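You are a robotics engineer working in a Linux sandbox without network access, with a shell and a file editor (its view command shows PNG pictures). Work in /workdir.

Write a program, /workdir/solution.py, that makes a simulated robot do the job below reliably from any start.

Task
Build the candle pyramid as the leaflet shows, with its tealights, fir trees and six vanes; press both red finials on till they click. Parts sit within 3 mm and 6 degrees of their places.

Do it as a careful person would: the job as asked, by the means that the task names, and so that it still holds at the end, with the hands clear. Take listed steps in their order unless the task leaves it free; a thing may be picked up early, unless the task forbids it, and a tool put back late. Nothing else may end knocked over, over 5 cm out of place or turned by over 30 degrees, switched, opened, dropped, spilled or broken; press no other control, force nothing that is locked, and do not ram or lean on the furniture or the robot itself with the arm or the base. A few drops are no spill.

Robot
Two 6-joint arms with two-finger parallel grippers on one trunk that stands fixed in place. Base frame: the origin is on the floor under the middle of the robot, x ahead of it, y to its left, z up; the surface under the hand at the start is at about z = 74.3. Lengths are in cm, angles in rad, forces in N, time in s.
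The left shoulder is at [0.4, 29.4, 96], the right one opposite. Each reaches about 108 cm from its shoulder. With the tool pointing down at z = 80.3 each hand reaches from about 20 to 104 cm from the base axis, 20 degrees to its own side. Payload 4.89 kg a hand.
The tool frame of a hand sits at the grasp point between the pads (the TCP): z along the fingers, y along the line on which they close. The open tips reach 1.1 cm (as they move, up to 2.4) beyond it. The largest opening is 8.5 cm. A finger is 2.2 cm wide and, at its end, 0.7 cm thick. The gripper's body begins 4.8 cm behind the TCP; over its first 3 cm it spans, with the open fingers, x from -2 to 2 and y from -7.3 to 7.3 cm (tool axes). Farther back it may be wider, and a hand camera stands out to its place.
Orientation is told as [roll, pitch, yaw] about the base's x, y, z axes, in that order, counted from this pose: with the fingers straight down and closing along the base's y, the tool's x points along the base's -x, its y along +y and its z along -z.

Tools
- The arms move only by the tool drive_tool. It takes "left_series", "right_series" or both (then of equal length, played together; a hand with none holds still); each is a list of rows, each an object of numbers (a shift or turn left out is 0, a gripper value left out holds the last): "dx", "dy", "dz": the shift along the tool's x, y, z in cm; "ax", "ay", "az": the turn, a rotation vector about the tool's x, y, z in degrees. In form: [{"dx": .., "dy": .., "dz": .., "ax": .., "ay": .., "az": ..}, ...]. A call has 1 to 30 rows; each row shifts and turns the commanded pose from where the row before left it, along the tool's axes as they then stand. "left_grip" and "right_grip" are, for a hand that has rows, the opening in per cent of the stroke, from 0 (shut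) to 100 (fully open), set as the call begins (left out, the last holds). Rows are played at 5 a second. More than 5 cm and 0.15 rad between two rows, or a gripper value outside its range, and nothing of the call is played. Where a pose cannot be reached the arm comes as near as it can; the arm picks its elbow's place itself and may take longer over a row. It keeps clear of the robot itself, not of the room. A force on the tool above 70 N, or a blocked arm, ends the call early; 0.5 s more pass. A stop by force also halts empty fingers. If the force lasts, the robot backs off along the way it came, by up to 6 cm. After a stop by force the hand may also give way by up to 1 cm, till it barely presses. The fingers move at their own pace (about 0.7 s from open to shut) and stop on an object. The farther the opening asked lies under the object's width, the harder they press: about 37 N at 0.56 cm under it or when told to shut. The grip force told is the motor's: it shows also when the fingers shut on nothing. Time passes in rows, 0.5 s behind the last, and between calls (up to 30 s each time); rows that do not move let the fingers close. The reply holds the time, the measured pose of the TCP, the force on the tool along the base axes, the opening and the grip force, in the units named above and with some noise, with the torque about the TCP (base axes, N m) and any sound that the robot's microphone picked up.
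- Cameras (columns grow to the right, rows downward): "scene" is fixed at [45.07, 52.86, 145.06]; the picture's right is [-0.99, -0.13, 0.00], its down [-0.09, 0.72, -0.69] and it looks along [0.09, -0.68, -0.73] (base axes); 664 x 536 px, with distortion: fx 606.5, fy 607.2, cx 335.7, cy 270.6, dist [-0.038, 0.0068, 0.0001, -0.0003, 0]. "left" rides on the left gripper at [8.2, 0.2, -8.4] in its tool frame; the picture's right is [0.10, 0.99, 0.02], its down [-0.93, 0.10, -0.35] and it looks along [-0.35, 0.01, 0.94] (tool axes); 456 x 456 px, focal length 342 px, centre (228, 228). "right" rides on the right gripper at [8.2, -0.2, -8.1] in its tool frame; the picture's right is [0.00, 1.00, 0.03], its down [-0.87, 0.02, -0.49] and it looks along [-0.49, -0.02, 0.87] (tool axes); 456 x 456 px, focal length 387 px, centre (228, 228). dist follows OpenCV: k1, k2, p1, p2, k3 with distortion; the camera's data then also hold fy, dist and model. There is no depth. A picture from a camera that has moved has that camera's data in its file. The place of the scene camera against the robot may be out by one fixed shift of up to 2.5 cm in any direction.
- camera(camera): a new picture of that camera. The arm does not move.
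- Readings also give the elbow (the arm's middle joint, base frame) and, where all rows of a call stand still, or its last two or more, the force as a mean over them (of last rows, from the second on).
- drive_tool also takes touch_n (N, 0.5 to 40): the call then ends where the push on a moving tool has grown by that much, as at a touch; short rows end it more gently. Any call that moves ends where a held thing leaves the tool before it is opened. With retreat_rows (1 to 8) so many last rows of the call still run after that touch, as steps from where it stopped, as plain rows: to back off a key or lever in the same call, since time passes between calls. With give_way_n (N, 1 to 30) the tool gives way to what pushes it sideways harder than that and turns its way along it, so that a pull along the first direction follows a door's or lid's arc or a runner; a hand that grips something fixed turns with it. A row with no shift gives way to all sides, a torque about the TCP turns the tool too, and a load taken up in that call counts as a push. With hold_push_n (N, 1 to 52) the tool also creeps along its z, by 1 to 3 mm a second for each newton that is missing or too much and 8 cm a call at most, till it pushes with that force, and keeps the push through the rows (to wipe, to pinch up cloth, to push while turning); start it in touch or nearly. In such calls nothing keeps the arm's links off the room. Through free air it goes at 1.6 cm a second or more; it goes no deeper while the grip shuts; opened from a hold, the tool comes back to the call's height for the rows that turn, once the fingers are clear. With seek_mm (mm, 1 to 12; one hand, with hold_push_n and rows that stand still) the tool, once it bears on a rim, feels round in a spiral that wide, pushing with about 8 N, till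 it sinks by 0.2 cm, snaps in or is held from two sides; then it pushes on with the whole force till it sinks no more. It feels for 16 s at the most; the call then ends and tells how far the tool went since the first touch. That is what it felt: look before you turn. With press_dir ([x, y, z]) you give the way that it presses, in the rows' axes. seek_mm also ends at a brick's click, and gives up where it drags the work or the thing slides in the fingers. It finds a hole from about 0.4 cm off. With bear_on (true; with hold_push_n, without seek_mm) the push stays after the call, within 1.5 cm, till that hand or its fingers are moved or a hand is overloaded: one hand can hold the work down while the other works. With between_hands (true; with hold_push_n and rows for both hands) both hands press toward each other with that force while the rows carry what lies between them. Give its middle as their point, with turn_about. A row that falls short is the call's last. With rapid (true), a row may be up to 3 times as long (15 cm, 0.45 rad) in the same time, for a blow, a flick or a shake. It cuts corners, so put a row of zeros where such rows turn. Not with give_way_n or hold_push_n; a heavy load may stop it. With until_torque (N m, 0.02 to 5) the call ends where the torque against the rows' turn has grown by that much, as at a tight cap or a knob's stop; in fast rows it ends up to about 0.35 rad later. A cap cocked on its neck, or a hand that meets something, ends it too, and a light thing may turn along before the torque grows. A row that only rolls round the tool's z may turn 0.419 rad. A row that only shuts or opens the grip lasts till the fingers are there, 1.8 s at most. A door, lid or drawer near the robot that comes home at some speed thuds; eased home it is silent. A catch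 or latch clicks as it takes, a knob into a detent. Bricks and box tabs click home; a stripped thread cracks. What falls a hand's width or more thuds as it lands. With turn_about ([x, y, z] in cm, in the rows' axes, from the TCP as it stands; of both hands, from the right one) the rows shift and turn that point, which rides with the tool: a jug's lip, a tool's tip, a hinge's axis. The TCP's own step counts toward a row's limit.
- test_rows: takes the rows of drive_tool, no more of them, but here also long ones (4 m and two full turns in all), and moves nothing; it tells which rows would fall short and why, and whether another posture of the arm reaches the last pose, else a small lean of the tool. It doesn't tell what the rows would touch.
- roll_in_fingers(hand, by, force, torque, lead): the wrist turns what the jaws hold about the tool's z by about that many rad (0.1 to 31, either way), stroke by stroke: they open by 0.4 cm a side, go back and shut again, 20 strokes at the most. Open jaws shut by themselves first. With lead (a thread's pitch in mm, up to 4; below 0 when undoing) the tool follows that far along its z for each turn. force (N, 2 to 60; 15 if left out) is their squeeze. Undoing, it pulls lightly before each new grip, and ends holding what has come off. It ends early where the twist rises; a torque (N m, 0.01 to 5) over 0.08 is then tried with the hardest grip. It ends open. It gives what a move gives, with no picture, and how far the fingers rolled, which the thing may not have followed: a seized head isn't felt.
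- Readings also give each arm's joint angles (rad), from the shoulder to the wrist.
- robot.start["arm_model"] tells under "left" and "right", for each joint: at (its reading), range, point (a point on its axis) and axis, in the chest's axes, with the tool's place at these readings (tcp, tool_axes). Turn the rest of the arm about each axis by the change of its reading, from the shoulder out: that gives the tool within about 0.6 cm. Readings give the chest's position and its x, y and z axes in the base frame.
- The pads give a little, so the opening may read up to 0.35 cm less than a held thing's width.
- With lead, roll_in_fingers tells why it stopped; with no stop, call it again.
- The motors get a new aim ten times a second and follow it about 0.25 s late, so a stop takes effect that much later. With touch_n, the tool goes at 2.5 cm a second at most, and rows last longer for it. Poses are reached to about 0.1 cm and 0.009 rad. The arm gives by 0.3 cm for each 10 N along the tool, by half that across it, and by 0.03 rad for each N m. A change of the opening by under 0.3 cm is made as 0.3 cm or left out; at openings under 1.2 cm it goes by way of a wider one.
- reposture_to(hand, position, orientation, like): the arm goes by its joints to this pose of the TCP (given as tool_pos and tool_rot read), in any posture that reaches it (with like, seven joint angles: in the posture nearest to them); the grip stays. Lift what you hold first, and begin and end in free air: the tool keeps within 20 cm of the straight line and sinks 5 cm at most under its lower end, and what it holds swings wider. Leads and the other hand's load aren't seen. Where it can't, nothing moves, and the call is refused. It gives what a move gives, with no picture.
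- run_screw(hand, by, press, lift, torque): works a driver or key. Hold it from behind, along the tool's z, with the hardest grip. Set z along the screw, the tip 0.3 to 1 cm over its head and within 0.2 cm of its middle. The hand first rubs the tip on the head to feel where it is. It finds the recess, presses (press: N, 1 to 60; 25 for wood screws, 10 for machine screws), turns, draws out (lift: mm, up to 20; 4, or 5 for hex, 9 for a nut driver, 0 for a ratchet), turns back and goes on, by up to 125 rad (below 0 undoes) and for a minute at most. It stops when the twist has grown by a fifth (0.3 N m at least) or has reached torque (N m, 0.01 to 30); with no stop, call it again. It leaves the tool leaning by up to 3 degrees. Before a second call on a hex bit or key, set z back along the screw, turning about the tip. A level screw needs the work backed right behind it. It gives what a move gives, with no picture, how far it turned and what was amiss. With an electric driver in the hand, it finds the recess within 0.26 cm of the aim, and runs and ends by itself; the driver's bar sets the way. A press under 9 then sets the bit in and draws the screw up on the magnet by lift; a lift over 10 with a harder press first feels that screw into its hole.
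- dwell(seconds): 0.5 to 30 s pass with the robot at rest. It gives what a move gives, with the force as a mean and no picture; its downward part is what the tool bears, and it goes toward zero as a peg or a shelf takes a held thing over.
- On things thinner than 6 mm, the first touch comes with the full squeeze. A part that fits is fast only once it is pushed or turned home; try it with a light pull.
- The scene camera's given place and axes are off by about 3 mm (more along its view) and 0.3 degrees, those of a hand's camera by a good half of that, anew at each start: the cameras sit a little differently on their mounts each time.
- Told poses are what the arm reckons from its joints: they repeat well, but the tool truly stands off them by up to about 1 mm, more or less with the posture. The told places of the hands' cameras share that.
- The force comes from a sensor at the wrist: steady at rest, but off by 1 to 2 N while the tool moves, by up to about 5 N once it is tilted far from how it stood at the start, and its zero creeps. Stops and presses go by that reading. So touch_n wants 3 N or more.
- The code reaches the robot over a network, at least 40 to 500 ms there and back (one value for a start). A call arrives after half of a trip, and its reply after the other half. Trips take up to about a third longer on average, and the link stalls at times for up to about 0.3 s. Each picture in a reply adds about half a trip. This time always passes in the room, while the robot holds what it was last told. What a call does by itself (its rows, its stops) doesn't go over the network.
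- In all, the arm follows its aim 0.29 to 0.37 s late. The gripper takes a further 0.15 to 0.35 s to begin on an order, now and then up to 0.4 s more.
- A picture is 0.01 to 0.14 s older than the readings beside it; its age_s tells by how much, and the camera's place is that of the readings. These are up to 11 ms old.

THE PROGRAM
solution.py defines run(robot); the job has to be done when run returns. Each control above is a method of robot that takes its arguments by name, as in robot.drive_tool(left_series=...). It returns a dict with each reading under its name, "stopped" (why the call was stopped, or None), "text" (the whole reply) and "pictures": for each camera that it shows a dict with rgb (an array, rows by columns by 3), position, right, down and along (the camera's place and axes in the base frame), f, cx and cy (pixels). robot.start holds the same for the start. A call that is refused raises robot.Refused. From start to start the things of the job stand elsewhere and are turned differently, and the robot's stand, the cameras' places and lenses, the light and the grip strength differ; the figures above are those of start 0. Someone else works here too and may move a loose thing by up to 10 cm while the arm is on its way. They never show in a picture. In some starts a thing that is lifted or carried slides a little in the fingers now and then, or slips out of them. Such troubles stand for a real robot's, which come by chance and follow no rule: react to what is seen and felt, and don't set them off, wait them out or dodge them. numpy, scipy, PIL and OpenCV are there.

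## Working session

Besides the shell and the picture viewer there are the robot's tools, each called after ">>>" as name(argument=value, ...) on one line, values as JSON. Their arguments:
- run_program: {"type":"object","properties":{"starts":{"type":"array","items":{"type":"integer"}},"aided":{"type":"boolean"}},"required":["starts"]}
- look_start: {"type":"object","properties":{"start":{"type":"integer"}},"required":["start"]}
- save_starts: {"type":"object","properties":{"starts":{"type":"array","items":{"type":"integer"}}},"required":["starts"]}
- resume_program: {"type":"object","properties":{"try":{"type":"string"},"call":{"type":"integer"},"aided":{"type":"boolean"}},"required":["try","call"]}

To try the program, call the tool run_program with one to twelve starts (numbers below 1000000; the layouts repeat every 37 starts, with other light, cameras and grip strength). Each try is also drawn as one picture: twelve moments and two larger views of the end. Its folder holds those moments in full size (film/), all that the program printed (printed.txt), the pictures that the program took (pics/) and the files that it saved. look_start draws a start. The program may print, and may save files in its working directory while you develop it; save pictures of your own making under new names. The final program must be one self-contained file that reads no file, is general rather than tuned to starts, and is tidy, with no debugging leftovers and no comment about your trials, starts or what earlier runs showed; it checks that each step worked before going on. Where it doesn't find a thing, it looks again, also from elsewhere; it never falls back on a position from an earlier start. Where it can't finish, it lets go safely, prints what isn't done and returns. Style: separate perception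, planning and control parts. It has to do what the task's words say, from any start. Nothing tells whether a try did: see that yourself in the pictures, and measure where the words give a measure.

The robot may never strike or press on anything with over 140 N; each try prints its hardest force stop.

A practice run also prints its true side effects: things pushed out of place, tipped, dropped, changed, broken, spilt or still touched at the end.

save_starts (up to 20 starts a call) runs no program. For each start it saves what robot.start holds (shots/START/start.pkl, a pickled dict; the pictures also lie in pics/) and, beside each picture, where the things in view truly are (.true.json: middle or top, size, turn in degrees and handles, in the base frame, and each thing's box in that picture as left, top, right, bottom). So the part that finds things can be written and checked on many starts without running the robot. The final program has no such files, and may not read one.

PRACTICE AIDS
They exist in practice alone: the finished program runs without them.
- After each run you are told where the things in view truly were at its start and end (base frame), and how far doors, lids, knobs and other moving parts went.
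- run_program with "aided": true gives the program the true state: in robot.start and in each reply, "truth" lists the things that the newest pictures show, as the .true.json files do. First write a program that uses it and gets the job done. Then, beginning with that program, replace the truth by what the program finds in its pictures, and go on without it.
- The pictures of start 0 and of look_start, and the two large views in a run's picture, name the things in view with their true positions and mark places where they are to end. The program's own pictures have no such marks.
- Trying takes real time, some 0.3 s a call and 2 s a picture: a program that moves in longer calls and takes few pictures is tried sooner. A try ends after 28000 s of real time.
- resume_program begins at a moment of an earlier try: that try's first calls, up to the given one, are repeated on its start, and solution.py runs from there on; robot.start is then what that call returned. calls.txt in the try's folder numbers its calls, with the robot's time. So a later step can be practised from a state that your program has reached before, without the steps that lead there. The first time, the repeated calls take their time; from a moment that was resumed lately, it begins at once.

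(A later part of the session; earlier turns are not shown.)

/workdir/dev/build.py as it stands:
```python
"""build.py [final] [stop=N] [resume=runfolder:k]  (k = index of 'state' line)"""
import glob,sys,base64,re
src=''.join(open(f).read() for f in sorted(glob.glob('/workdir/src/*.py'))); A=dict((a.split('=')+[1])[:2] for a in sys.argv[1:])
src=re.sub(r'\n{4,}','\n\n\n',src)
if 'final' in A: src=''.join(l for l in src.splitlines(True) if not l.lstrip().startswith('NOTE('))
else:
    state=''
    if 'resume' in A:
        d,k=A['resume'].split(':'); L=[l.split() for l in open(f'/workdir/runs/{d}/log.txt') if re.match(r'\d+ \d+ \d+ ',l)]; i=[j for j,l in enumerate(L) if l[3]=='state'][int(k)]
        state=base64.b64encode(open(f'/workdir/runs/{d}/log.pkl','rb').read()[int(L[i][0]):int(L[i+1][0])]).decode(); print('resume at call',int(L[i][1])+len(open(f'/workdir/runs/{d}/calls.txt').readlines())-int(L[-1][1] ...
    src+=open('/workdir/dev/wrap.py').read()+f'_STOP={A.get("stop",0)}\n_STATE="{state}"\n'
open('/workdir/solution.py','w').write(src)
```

View /workdir/v/a.png

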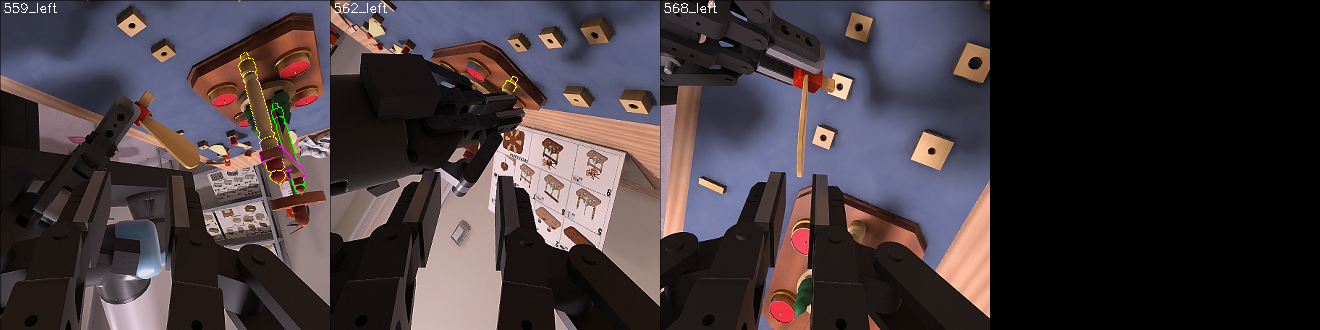

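```bash
cd /workdir && python dev/build.py && wc -l src/*.py solution.py && ls dev runs | head -150
```

```text
    16 src/00_head.py
   374 src/10_geometry.py
   174 src/20_models.py
   297 src/30_fit.py
    47 src/35_calibrate.py
   269 src/40_find.py
    63 src/42_track.py
   109 src/45_scene.py
   144 src/50_kinematics.py
   162 src/55_routes.py
   299 src/60_grasps.py
    86 src/65_matings.py
   208 src/70_control.py
   429 src/80_job.py
  2734 solution.py
  5411 total
dev:
D.py
build.py
camstat.py
core0.py
dbg_route.py
dry.py
dry2.py
e.py
ed.py
fake.py
fit2.py
fitbase.py
lay.pkl
lay.py
lg.sh
lib0.py
mont.py
mount36.npy
par.sh
rect.py
sb.sh
shapes0.py
show.py
survey0.py
surveymont.py
t.py
t2.py
t3.py
t_cal.py
t_col.py
t_find.py
t_hold.py
t_ov.py
t_plan.py
t_shape.py
test1.py
wrap.py

runs:
003_start0
004_start36
005_start0
005_start17
005_start24
006_start0
006_start17
006_start24
007_start0
008_start1
008_start12
008_start14
008_start2
008_start25
008_start3
008_start30
008_start4
008_start5
008_start8
009_start0
010_start0
011_start0
012_start0
013_start1
013_start2
014_start1
015_start1
016_start2
016_start3
017_start2
017_start3
018_start0
018_start1
018_start24
018_start30
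019_start24
020_start14
020_start17
020_start24
020_start5
021_start10
021_start11
021_start13
021_start25
021_start6
021_start7
021_start8
021_start9
022_start11
022_start16
022_start18
022_start19
022_start20
022_start25
022_start6
022_start7
023_start11
023_start16
023_start6
023_start7
024_start21
024_start22
024_start23
024_start26
024_start27
024_start28
024_start29
024_start32
025_start17
025_start26
025_start63
```

```bash
cd /workdir && cat src/55_routes.py src/45_scene.py
```

```text
class Hand:
    """What is known of one arm: its readings, its camera's mount and the part that it holds."""

    def __init__(self, side, start):
        self.side, self.kinematics, self.load = side, Kinematics(side, start), None
        self.read(start)
        self.told_mount = inverse(self.pose) @ told_pose(start["pictures"][side])
        self.aim, self.correction, self.trail = self.pose, np.eye(4), []
        self.rest, other = self.kinematics.rest, Kinematics(SIDES[side == "left"], start)
        self.neighbour = other.spheres(other.rest, 8.5)

    def read(self, reply):
        self.pose = tool_pose(reply[f"{self.side}_tool_pos"], reply[f"{self.side}_tool_rot"])
        self.opening = float(np.clip(reply[f"{self.side}_gripper_width"], 0, 8.5))
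        self.force = np.array(reply[f"{self.side}_contact_force"], float)
        self.squeeze = reply[f"{self.side}_grip_force"]

    @property
    def mount(self):
        return self.told_mount @ self.correction

    @property
    def grips(self):
        return self.squeeze > 0.7 and self.opening > 0.13

    def unload(self):
        """Gives up the held part, at its pose in the room."""
        part, self.load = self.load, None
        return Body(part.shape, self.pose @ part.pose, part.scale)

    def fingers(self):
        return Body(finger_shape(round(self.opening, 1)), self.pose)

    def spheres(self, poses=None, opening=None):
        """Spheres that fill the arm and what it holds."""
        poses = np.reshape(self.pose if poses is None else poses, (-1, 4, 4))
        centres, radii = self.kinematics.spheres(poses, self.opening if opening is None else opening)
        if self.load is None:
            return centres, radii
        skin = self.load.shape.skin[:, :3]
        points = self.load.point(skin[::len(skin) // 70 + 1])
        return np.hstack([centres, carried(poses, points)]), np.r_[radii, np.zeros(len(points))]


def cheapest(costs, acceptable, limit=400):
    """The index of the cheapest finite cost that passes the test, or None."""
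    order = np.argsort(costs)[:limit]
    return next((k for k in order if np.isfinite(costs[k]) and acceptable(k)), None)


def stepping_stones(hand, goal, scene):
    """Poses by which a route may go: its two ends, the way that the hand came, and others round them."""
    kinematics, ends = hand.kinematics, [hand.pose, goal]
    inward = scene.base.pose[:3, 1]
    exits = [shift(rise * EZ + aside) @ pose for pose in ends for rise in (0, 4, 10, 18, 28)
             for aside in (0, -7 * pose[:3, 2], 9 * inward, 16 * unit((hand.rest - pose)[:3, 3] * [1, 1, 0]))][1:]
    anchors = np.array([kinematics.coordinates(pose) for pose in (*ends, hand.rest)])
    chance = np.random.default_rng(len(hand.trail))
    shares = chance.dirichlet([0.4, 0.4, 0.25], (2, 200 if hand.load else 90))
    scattered = np.c_[shares[0] @ anchors[:, :4], shares.mean(0) @ anchors[:, 4:]]
    scattered += chance.normal((0, 0, 7, 0, 0, 0, 0), (8, 8, 7, 0, 0.2, 0.2, 0.3), scattered.shape)
    over_board = local(scene.base.pose, scattered[90:, :3])
    over_board[:, 1:] = chance.uniform((-17, 4), (-2, 22), (len(over_board), 2))
    scattered[90:, :3] = apply(scene.base.pose, over_board)
    return np.array([*ends, hand.rest, *exits, *hand.trail[-60::3], *kinematics.poses(scattered)])


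def leg_costs(hand, stones, scene):
    """The seconds from each stone to each other; with a load they count more where a fall would be bad."""
    seconds = np.array([0.3 + hand.kinematics.travel(stone, stones) for stone in stones])
    if hand.load:
        places = carried(stones, hand.load.middle[None])
        seconds *= 1 + np.mean([scene.fall_cost(k * places + (1 - k) * places[:, 0]) for k in (0.15, 0.5, 0.85)], 0)
    return seconds


def open_ways(lengths, is_open):
    """Ways from node 0 to node 1 of a graph, the shortest first; legs are tested only when needed."""
    for _ in range(900):
        previous = dijkstra(lengths, indices=1, return_predecessors=True)[1]
        way = [0]
        while previous[way[-1]] >= 0:
            way.append(previous[way[-1]])
        if way[-1] != 1:
            return
        legs = list(zip(way, way[1:]))
        shut = [leg for leg in legs if not is_open(*leg)]
        if not shut:
            yield way
        for first, second in shut or [legs[len(legs) // 2]]:
            lengths[first, second] = lengths[second, first] = np.inf


def free_routes(hand, goal, scene, crowd, opening):
    """Routes to the goal that keep clear of the scene and of the crowd (spheres).

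    Near its ends a route may be as close to things as the ends are.
    """
    def gaps_at(centres):
        return np.minimum(clearances(obstacles, centres, radii), sphere_gaps(centres, radii, *crowd) - 1)

    def roomy(centres, margin):
        allowed = [gaps - 0.15 + 0.15 * np.maximum(norm(centres - end) - 2, 0) for end, gaps in zip(ends, end_gaps)]
        return (gaps_at(centres) >= np.minimum(np.minimum(*allowed), margin)).all(1)

    def is_free(start, poses, margin):
        if kinematics.slack(poses).min() < least_slack:
            return False
        rows = hand.spheres([start, *poses], opening)[0]
        return all(roomy(centres, margin).all()
                   for centres in (rows[1::3], rows, (rows[:-1] + 2 * rows[1:]) / 3, (2 * rows[:-1] + rows[1:]) / 3))

    kinematics, obstacles = hand.kinematics, scene.obstacles()
    least_slack = min(kinematics.slack(hand.pose)[0] - 0.02, 0)
    ends, radii = hand.spheres([hand.pose, goal], opening)
    end_gaps = gaps_at(ends)
    if (sphere_gaps(ends[1], radii, *crowd) < np.where(radii > 3, 2.5, 1.5)).any():
        return
    for margin in (1.8, 0.6):
        stones = stepping_stones(hand, goal, scene)
        usable = (kinematics.slack(stones) > 0.03) & roomy(hand.spheres(stones, opening)[0], margin + 0.6)
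        stones = stones[usable | (np.arange(len(stones)) < 2)]
        is_open = lru_cache(maxsize=None)(lambda i, j: is_free(stones[i], kinematics.route(stones[[i, j]]), margin))
        for way in open_ways(leg_costs(hand, stones, scene), is_open):
            poses = kinematics.route(stones[way])
            if not is_free(hand.pose, poses, 0.7 * margin):
                poses = np.vstack([kinematics.route(stones[list(leg)]) for leg in zip(way, way[1:])])
            yield poses


def toward(direction, spin=0.0, weight=0.0):
    """A penalty for vantages that wants the camera in a direction from its target, and maybe a wrist spin."""
    return lambda directions, angles: 20 * angle_between(directions, direction) + weight * abs(angles[:, 2] - spin)


def vantages(hand, target, distance, penalty, obstacles, crowd, sees=None):
    """Free tool poses that aim the hand's camera at the target, the best first.

    penalty(directions, angles) rates the directions from the target to the camera and the
    wrist's angles, in seconds; sees(eye) may reject a place whose view is blocked.
    """
    kinematics = hand.kinematics
    swing = kinematics.solve(tool_pose(target, np.zeros(3)))[0, 0]
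    grid = np.array(list(itertools.product(range(-80, 41, 10), range(-45, 46, 15), range(-150, 151, 30),
                                           (1.0, 1.2, 1.5))))
    angles, stretch = grid[:, :3] * DEG, grid[:, 3]
    poses = kinematics.poses(np.c_[np.zeros((len(grid), 3)), np.full(len(grid), swing), angles])
    cameras = poses @ hand.mount
    directions = -unit(cameras[:, :3, 2] - 0.12 * cameras[:, :3, 1])
    eyes = target + directions * distance * stretch[:, None]
    poses[:, :3, 3] = eyes - cameras[:, :3, 3]
    centres, radii = hand.spheres(poses)
    arms = [(each[:, sizes > 3], sizes[sizes > 3]) for each, sizes in ((centres, radii), crowd)]
    crossing = 2 - sphere_gaps(arms[0][0] * [1, 1, 0], arms[0][1], arms[1][0] * [1, 1, 0], arms[1][1]).min(1)
    costs = penalty(directions, angles) + kinematics.travel(hand.pose, poses) + 8 * (stretch - 1) + crossing.clip(0)
    costs[(kinematics.slack(poses) < 0.12) | (sphere_gaps(*arms[0], *arms[1]).min(1) < 6)] = np.inf
    for k in np.argsort(costs):
        if (np.isfinite(costs[k]) and sphere_gaps(centres[k], radii, *crowd).min() > 4
                and clearances(obstacles, centres[k], radii).min() > 2.5 and (sees is None or sees(eyes[k]))):
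            yield poses[k]
            costs[directions @ directions[k] > 0.96] = np.inf


@dataclass(eq=False)
class Seat:
    """The place of one part on the body that carries it."""
    kind: str
    carrier: Body
    offset: np.ndarray
    part: Body = None

    @property
    def pose(self):
        pose = self.carrier.pose @ self.offset
        pose[:3, 3] = self.carrier.point(self.offset[:3, 3])
        return pose

    @property
    def depth(self):
        return JOINTS[self.kind][2] * self.carrier.scale

    def perches(self):
        """The part as it would sit here, and as it might be stuck on the way."""
        turns = range(0, 180, 12) if self.kind == "crossbar" else [0]
        heights = [0, self.depth / 2, self.depth] + [-3.4] * (self.kind == "crossbar")
        return [self.part.at(self.pose @ shift(0, 0, height) @ turn(EZ * angle * DEG)) for height in heights for angle in turns]

    @property
    def is_met(self):
        """Whether its part sits as it should. A rotor may stand at any turn, and a vane has play in its slot."""
        pose, part = self.pose, self.part
        if self.kind in RIDERS.values():
            there, here = (local(self.carrier.pose, each[:3, 3]) * [1, 1, 0] for each in (pose, part.pose))
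            pose = self.carrier.pose @ turn_onto(there, here) @ inverse(self.carrier.pose) @ pose
        change = inverse(aligned(self.kind, part.pose, pose)) @ part.pose
        NOTE("placed", self.kind, change[:3, 3], turn_vector(change) / DEG)
        play = 1.5 if self.kind == "vane" else 1.0
        return norm(change[:3, 3]) < 0.3 * play and norm(turn_vector(change)) < 6 * DEG * play


class Scene:
    """Where everything is believed to be."""

    def __init__(self, base):
        self.base, self.loose, self.lost, self.seats, self.unseen = base, [], [], [], []
        self.add_seats(base)

    def add_seats(self, carrier):
        self.seats += [Seat(kind, carrier, offset) for kind, (on, offsets, _) in JOINTS.items()
                       if on == carrier.kind for offset in offsets]

    def fill(self, seat, part):
        seat.part = part
        self.add_seats(part)

    def empty(self, seat):
        for above in [each for each in self.seats if each.carrier is seat.part]:
            self.empty(above)
            self.seats.remove(above)
        seat.part = None

    def lose(self, part):
        self.loose.remove(part)
        self.lost.append(part)

    def free_seats(self, kind):
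        return [seat for seat in self.seats if seat.kind == kind and not seat.part]

    def built(self, kind=None):
        return [seat.part for seat in self.seats if seat.part and kind in (None, seat.kind)]

    def riders(self, carrier):
        """The body and all that is built on it."""
        above = [seat.part for seat in self.seats if seat.carrier is carrier and seat.part]
        return [carrier] + [rider for part in above for rider in self.riders(part)]

    def move(self, body, pose):
        change = pose @ inverse(body.pose)
        for rider in self.riders(body):
            rider.pose = change @ rider.pose

    def move_board(self, pose):
        for part in self.loose:
            if ground_height(*local(self.base.pose, part.middle)[:2] / self.base.scale) > TABLE_Z:
                part.pose = pose @ inverse(self.base.pose) @ part.pose
        self.move(self.base, pose)

    def on_board(self, shapes):
        return [Body(shape, self.base.pose, self.base.scale) for shape in shapes]

    def things(self, *without):
        """All that can hide something."""
        return [body for body in [self.base, *self.on_board(BOARD[1:]), *self.loose, *self.built()]
                if body not in without]

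    def furniture(self):
        return self.on_board([BOARD[0], *KEEP_OUT]) + [Body(TRUNK, np.eye(4))]

    def obstacles(self, *without):
        return self.things(*without) + self.furniture() + self.on_board(self.unseen)

    def fall_cost(self, points):
        """How bad it would be to drop a part from each point: least from low down and far from the table's edge."""
        x, y, z = np.moveaxis(local(self.base.pose, points), -1, 0)
        scatter = 3 + 0.25 * np.maximum(z, 0)
        return 0.08 * z + 16 * np.exp(-np.maximum(y - TABLE_EDGE, 0) / scatter) + 1.0 * (np.hypot(x, y) < 12)

    def area_round(self, point, reach):
        x, y, _ = local(self.base.pose, point)
        return x - reach, x + reach, max(y - reach, WHOLE_TABLE[2]), min(y + reach, WHOLE_TABLE[3])
```

```bash
cd /workdir && cat src/60_grasps.py
```

```text
APPROACH, TURNING_COST, REGRIP_COST = 4.5, 3.0, 16.0


@dataclass(eq=False)
class Grasp:
    """A tool pose in a part's frame, the width between the pads, and a cost in seconds.

    Where the pads meet the part's faces at an angle, normal is that of the faces.
    """
    tool: np.ndarray
    width: float
    cost: float
    gap: float = 1.0
    normal: np.ndarray = None

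    @property
    def opening(self):
        return self.width + self.gap

    @property
    def held(self):
        """The part's pose in the tool frame once the pads have squared it up."""
        normal = EY if self.normal is None else self.normal @ self.tool[:3, :3]
        return about(tip_reach(self.width) * EZ, turn_onto(normal, np.sign(normal[1]) * EY)) @ inverse(self.tool)


def pinches(tips, closing, approach, width, cost, gap=1.0, normal=None):
    """The two grasps, half a turn apart, that put the middle of the finger tips at a point."""
    origin = np.asarray(tips) - tip_reach(width) * unit(approach)
    return [Grasp(frame(origin, side * closing, approach), width, cost, gap, normal) for side in (1, -1)]


def with_narrow(grasps):
    """The grasps, and each of them again with the fingers hardly wider than the part."""
    return grasps + [replace(grasp, cost=grasp.cost + 5, gap=0.5) for grasp in grasps]


def leaning_pinches(scale, half_width, height, costs, x=0.0, deeper=0.0, beyond=np.inf):
    """Grasps across a part's y axis, by their lean from its z axis (costs maps degrees to cost).

    The pads' lowest corner is at the given height, and they reach no more than so far beyond
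    the axis, which leaves room for the ground under a lying part.
    """
    grasps = []
    for degrees, cost in costs.items():
        sine, cosine, side = np.sin(abs(degrees) * DEG), np.cos(degrees * DEG), -1 if degrees < 0 else 1
        corner = np.interp(abs(degrees), (0, 15, 30, 60, 90), (-1.1, -0.6, -0.3, 0.3, 0.8)) + deeper * sine
        corner = min(corner, scale * beyond - 2.2 * max(cosine, 0))
        tips = [scale * x + side * (corner + 1.1 * cosine), 0, scale * height + 1.1 * sine]
        grasps += pinches(tips, EY, [side * sine, 0, -cosine], 2 * scale * half_width, cost)
    return grasps


def blade_pinches(scale, x, y, degrees, depth, cost, twist=0, gap=1.0):
    """Grasps on a blade's faces, from the given direction in its plane, past a point by depth."""
    blade = BLADE @ shift(x, y, 0) @ turn(EX * twist * DEG)
    approach = -blade[:3, :3] @ heading(degrees * DEG)
    return pinches(scale * blade[:3, 3] + depth * approach, blade[:3, 2], approach, 0.24 * scale, cost, gap, BLADE[:3, 2])


def vane_pickups(vane):
    """Grasps that lift a vane as it lies and leave the end of its blade to the other hand."""
    scale, grasps = vane.scale, []
    for edge, lean, twist, depth in itertools.product((1, -1), (0, 20, -20), (0, 12, -12, 24, -24), (0.55, 0.1)):
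        grasps += blade_pinches(scale, 2.5, edge * 0.6, edge * (90 + lean), depth,
                                4.3 - 6 * depth + abs(twist) / 8 + abs(lean) / 20, twist, 0.9 + abs(twist) / 50)
    for end, lean, twist, depth in itertools.product((1, -1), (0, 20, -20), (0, 15, -15), (0.6, 0.2)):
        block = shift(scale * np.array([0.15, 0, 0.9])) @ turn(EX * twist * DEG) @ turn(EY * lean * DEG)
        grasps += pinches(apply(block, [-1.1, 0, -end * depth]), block[:3, 1], -end * block[:3, 2], 1.1 * scale,
                          2.4 - 4 * depth + abs(twist) / 8 + abs(lean) / 20, 1.1 + abs(twist) / 50, EY)
    for face, x, lean, twist, depth in itertools.product((1, -1), (2.9, 3.8), (0, 20, -20), (0, 12, -12), (0.6, 0.3)):
        blade = shift(scale * apply(BLADE, x * EX)) @ turn(EX * (BLADE_PITCH + twist * DEG)) @ turn(EY * lean * DEG)
        grasps += pinches(apply(blade, [-1.1, 0, -face * (depth + abs(twist) / 45)]), blade[:3, 1], -face * blade[:3, 2],
                          2 * scale * blade_half_width(x), 5 + x - 3 * depth + abs(twist) / 8 + abs(lean) / 20)
    down = -unit(vane.pose[2, :3] * [0, 1, 1])
    if abs(down[1]) > 0.9:
        across = cross(EX, down)
        corners = scale * np.vstack(vane.shape.hulls[:2])
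        ends = (corners @ across).min(), (corners @ across).max()
        tips = np.mean(ends) * across + ((corners @ down).max() - 0.15) * down
        grasps += pinches(tips, across, -vane.pose[2, :3], ends[1] - ends[0], 4.5, normal=EZ)
    return grasps


@lru_cache(maxsize=None)
def grasps_of(kind, scale):
    """The grasps with which a part can be put into the pyramid."""
    lean = lambda *sizes, **options: leaning_pinches(scale, *sizes, **options)
    if kind == "tealight":
        return with_narrow(lean(1.85, 0.72, {0: 0, 15: 2, 30: 5}))
    if kind == "turntable":
        return (lean(0.666, 5.5, {40: 0.5, 55: 0, 70: 1, 90: 3}, deeper=0.8)
                + lean(0.285, 17.2, {0: 3, 20: 3, 40: 4}, deeper=0.8))
    if kind == "tree":
        return (lean(1.147, 1.15, {25: 0.5, 35: 0, 45: 0.3, 55: 1})
                + with_narrow(lean(1.147, 1.0, {55: 4, 65: 3, 75: 3, 90: 4, 105: 5}, beyond=0.95)))
    if kind == "post":
        return (lean(0.958, 11.7, {0: 0, 15: 0.3, 30: 0.6, 45: 1}) + lean(0.862, 7.5, {45: 1.5, 60: 1.5}, deeper=0.5)
                + lean(0.862, 7.5, {60: 3, 75: 3, 90: 4}, beyond=0.8))
    if kind == "crossbar":
        return [grasp for x, cost in ((3.5, 0), (5, 0.5), (6.5, 2), (2.5, 1.5))
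                for grasp in lean(1.237, 0.1, {k: cost + abs(k) / 15 for k in (0, 20, -20, 40, -40)}, x=x)]
    if kind == "finial":
        return with_narrow(lean(0.92, 0.12, {0: 0, 30: 4, 50: 3, 60: 1, 70: 0, 80: 0.3, 90: 1, 105: 3}, beyond=0.75)
                           + lean(0.81, 1.3, {75: 9, 90: 8, 105: 9}, beyond=0.6))
    if kind == "hub":
        return lean(0.844, 1.6, {0: 0, 15: 0.5, 30: 1, 45: 2})
    return [grasp for degrees in (-20, 0, 20, 40, 60)
            for grasp in blade_pinches(scale, 6.1, 0, degrees, 1.1, abs(degrees - 10) / 20) if grasp.tool[2, 0] > 0]


def held_by_end(vane):
    """Whether a held vane has the fingers at the end of its blade, where they keep clear of the hub."""
    return inverse(vane.pose)[0, 3] > 5


def symmetries(kind):
    """The turns about its z axis that leave a part as it is."""
    return np.array([turn(EZ * angle * DEG) for angle in range(0, 360, {"vane": 360, "crossbar": 180}.get(kind, 15))])


def working_costs(hand, tools, width, gap, lift, scene, without=()):
    """The cost of working at each tool pose, backing off from it and lifting; inf if it can't be.

    The fingers stand at the width there, and wider by the gap.
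    """
    kinematics = hand.kinematics
    stages = np.array([tools, tools @ shift(0, 0, -1.5), tools @ shift(0, 0, -APPROACH), shift(0, 0, lift) @ tools, tools])
    slack = kinematics.slack(stages).reshape(len(stages), -1).min(0)
    costs, reached = np.full(len(tools), np.inf), slack > 0.06
    if reached.any():
        opened, radii = kinematics.spheres(stages[:3, reached], width + gap)
        centres = np.vstack([opened, kinematics.spheres(stages[3:, reached], width)[0]])
        room, floor = (clearances(bodies, centres, radii, 1.0).reshape(len(stages), reached.sum(), -1).min((0, 2))
                       for bodies in (scene.things(*without), scene.furniture()))
        _, pitch, roll, spin, _, _ = kinematics.solve(tools[reached]).T
        posture = 0.3 * spin ** 2 + roll ** 2 + 2 * np.maximum(pitch, 0) + 15 * np.maximum(0.35 - slack[reached], 0)
        elbow_room = sphere_gaps(centres[:reached.sum(), radii > 3], radii[radii > 3], *hand.neighbour).min(1)
        costs[reached] = np.where((np.minimum(room, floor) > 0.03) & (elbow_room > 6), posture + 8 * (1 - room) ** 3, np.inf)
    return costs


def lift_of(kind):
    """How far above its seat a part is brought in."""
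    return {"crossbar": 8.6}.get(kind, JOINTS[kind][2] + 1.2)


@dataclass
class Placing:
    """A seat, the tool pose there, and the angle by which the seat's carrier has to be turned first."""
    cost: float
    seat: Seat
    tool: np.ndarray
    turn: float


def best_placing(hand, kind, tool, width, scene, shunned=()):
    """The best way to put a part on a free seat with a grasp."""
    seats, options = scene.free_seats(kind), []
    carrier, step = seats[0].carrier, {"tree": 45, "vane": 15}.get(kind, 360)
    home = carrier.pose
    for angle in wrap(np.arange(0, 360, step) * DEG):
        if options and min(option.cost for option in options) < TURNING_COST + abs(angle):
            continue
        scene.move(carrier, home @ turn(EZ * angle))
        tools = np.vstack([seat.pose @ symmetries(kind) @ tool for seat in seats])
        costs = working_costs(hand, tools, width, 0.9, lift_of(kind), scene) + shunning(tools, shunned)
        best = costs.argmin()
        options.append(Placing(costs[best] + bool(angle) * (TURNING_COST + abs(angle)),
                               seats[best * len(seats) // len(tools)], tools[best], angle))
    scene.move(carrier, home)
    return min(options, key=lambda option: option.cost)




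@dataclass
class Pickup:
    cost: float
    part: Body
    hand: Hand
    grasp: Grasp
    tool: np.ndarray


def pickups(part, hands, grasps, scene, shunned=()):
    """For each hand and grasp the best way to close on the part, where there is one."""
    for hand, grasp in itertools.product(hands, grasps):
        tools = part.pose @ symmetries(part.kind) @ grasp.tool
        tools = tools[tools[:, 2, 2] < (-0.5 if part.kind == "vane" else 0.1)]
        if len(tools):
            costs = grasp.cost + working_costs(hand, tools, grasp.width, grasp.gap, 4, scene, [part])
            costs += shunning(tools, shunned) + 0.04 * abs(tools[:, 1, 3] - hand.rest[1, 3])
            costs += (0 if part.kind == "vane" else 6) * abs(tools[:, 2, 1])
            if np.isfinite(costs.min()):
                yield Pickup(costs.min(), part, hand, grasp, tools[costs.argmin()])


def plan_pickup(parts, kind, hands, scene, shunned=()):
    """The best way to take up one of the parts, keeping off tool poses that failed before.

    A grasp that can't put the part in will do for moving it to where a better one is possible.
    """
    @lru_cache(maxsize=None)
    def afterwards(hand, grasp):
        return 0 if kind == "vane" else min(best_placing(hand, kind, grasp.tool, grasp.width, scene).cost, REGRIP_COST)

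    best = None
    options = [option for part in parts for option in
               pickups(part, hands, vane_pickups(part) if kind == "vane" else grasps_of(kind, part.scale), scene, shunned)]
    for option in sorted(options, key=lambda each: each.cost):
        if best and option.cost >= best.cost:
            break
        option.cost += afterwards(option.hand, option.grasp)
        best = min(best or option, option, key=lambda each: each.cost)
    if not best:
        raise Setback(f"no way to take up a {kind}" if parts else f"a {kind} is not to be found")
    return best


def plan_pressing(finial, hands, scene):
    """A grasp from above with which a finial that stands on its peg can be pressed home."""
    grasps = leaning_pinches(finial.scale, 0.92, 0.5, {0: 0, 20: 1, 40: 3})
    best = min(pickups(finial, hands, grasps, scene), key=lambda option: option.cost, default=None)
    if not best:
        raise Setback("no way to press a finial")
    return best


def shunning(tools, shunned):
    """An extra cost for tool poses like those that failed before."""
    return sum(4 * np.exp(-norm((tools - pose)[:, :3, 3]) / 6 - ((tools - pose)[:, :3, :3] ** 2).sum((1, 2)))
               for pose in shunned)


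def plan_handover(giver, taker, scene, shunned):
    """Where the giver shows its vane, and the grasp with which the taker gets it there."""
    vane, options = giver.load, []
    places = scene.base.point(np.array(list(itertools.product((-30, -20, 0, 20, 30), (-27, -20, -13, -5), (8, 14, 22, 36)))))
    angles = DEG * np.array(list(itertools.product(range(-80, 21, 20), range(-60, 61, 20), range(-150, 151, 30))))
    swings = taker.kinematics.solve([tool_pose(place, np.zeros(3)) for place in places])[:, 0]
    takes = taker.kinematics.poses(np.array([[*place, swing, *turns] for place, swing in zip(places, swings)
                                             for turns in angles]))
    takes = takes[np.minimum(*map(taker.kinematics.slack, (takes, takes @ shift(0, 0, -APPROACH)))) > 0.3]
    taking = taker.kinematics.travel(taker.pose, takes) + 1.5 * scene.fall_cost(takes[:, :3, 3] + 5 * takes[:, :3, 2])
    for grasp in grasps_of("vane", vane.scale):
        gives = takes @ inverse(vane.pose @ grasp.tool)
        costs = (grasp.cost + best_placing(taker, "vane", grasp.tool, grasp.width, scene).cost + shunning(gives, shunned)
                 + giver.kinematics.travel(giver.pose, gives) + taking)
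        costs[np.minimum(*map(giver.kinematics.slack, (gives, gives @ shift(0, 0, -APPROACH)))) < 0.15] = np.inf
        own, others = hand_spheres(1.5), hand_spheres(round(giver.opening + 1, 1))
        between = sphere_gaps(apply(vane.pose @ grasp.tool, own[:, :3]), own[:, 3], others[:, :3], others[:, 3])
        if (between > np.where(own[:, 3] > 1, 2.0, 0.5)).all():
            options += zip(costs, gives, takes, itertools.repeat(grasp))
    obstacles = scene.obstacles()

    def acceptable(k):
        _, give, take, _ = options[k]
        arms = [hand.spheres([pose, pose @ shift(0, 0, -APPROACH)], 2.0) for hand, pose in ((giver, give), (taker, take))]
        return ((sphere_gaps(*arms[0], *arms[1])[:, arms[0][1] > 3] > 3).all()
                and all(clearances(obstacles, *arm, 5.0).min() > 4 for arm in arms))

    best = cheapest(np.array([option[0] for option in options]), acceptable, 1500)
    if best is None:
        raise Setback("no place to hand the vane over")
    return options[best][1], options[best][3]


def plan_turning(hand, rotor, angle, scene):
    """A grasp on a rotor's axis and the tool poses that turn it by the angle, or by a part of it.

    The fingers close along a pair of the hub's slots, where the vanes leave them most room.
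    """
    radius, height = {"hub": (0.844, 3.03), "turntable": (0.285, 17.5)}[rotor.kind]
    starts = np.array([turn(EZ * degrees * DEG) for degrees in range(30, 360, 60)])
    for stroke in (angle, angle / 2, angle / 3):
        arc = np.array([turn(EZ * part) for part in np.linspace(0, stroke, int(abs(stroke) / 0.1) + 2)])
        options = []
        for grasp in leaning_pinches(rotor.scale, radius, height, {0: 0, 20: 2, 35: 4}):
            tools = rotor.pose @ starts[:, None] @ arc @ grasp.tool
            costs = sum(working_costs(hand, tools[:, k], grasp.width, grasp.gap, 0, scene, scene.riders(rotor))
                        for k in (0, len(arc) // 2, -1))
            costs[hand.kinematics.slack(tools).reshape(len(tools), -1).min(1) < 0.05] = np.inf
            options.append((grasp.cost + costs.min(), grasp, tools[costs.argmin()]))
        cost, grasp, tools = min(options, key=lambda option: option[0])
        if np.isfinite(cost):
            return grasp, tools
    raise Setback(f"no way to turn the {rotor.kind}")


def aligned(kind, pose, seat_pose):
    """The pose in which a part sits on its seat, with the least turn from how it is now."""
    if kind in ("vane", "crossbar"):
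        return max(seat_pose @ symmetries(kind), key=lambda option: dot(option[:3, 0], pose[:3, 0]))
    goal = turn_onto(pose[:3, 2], seat_pose[:3, 2]) @ pose
    goal[:3, 3] = seat_pose[:3, 3]
    return goal
```

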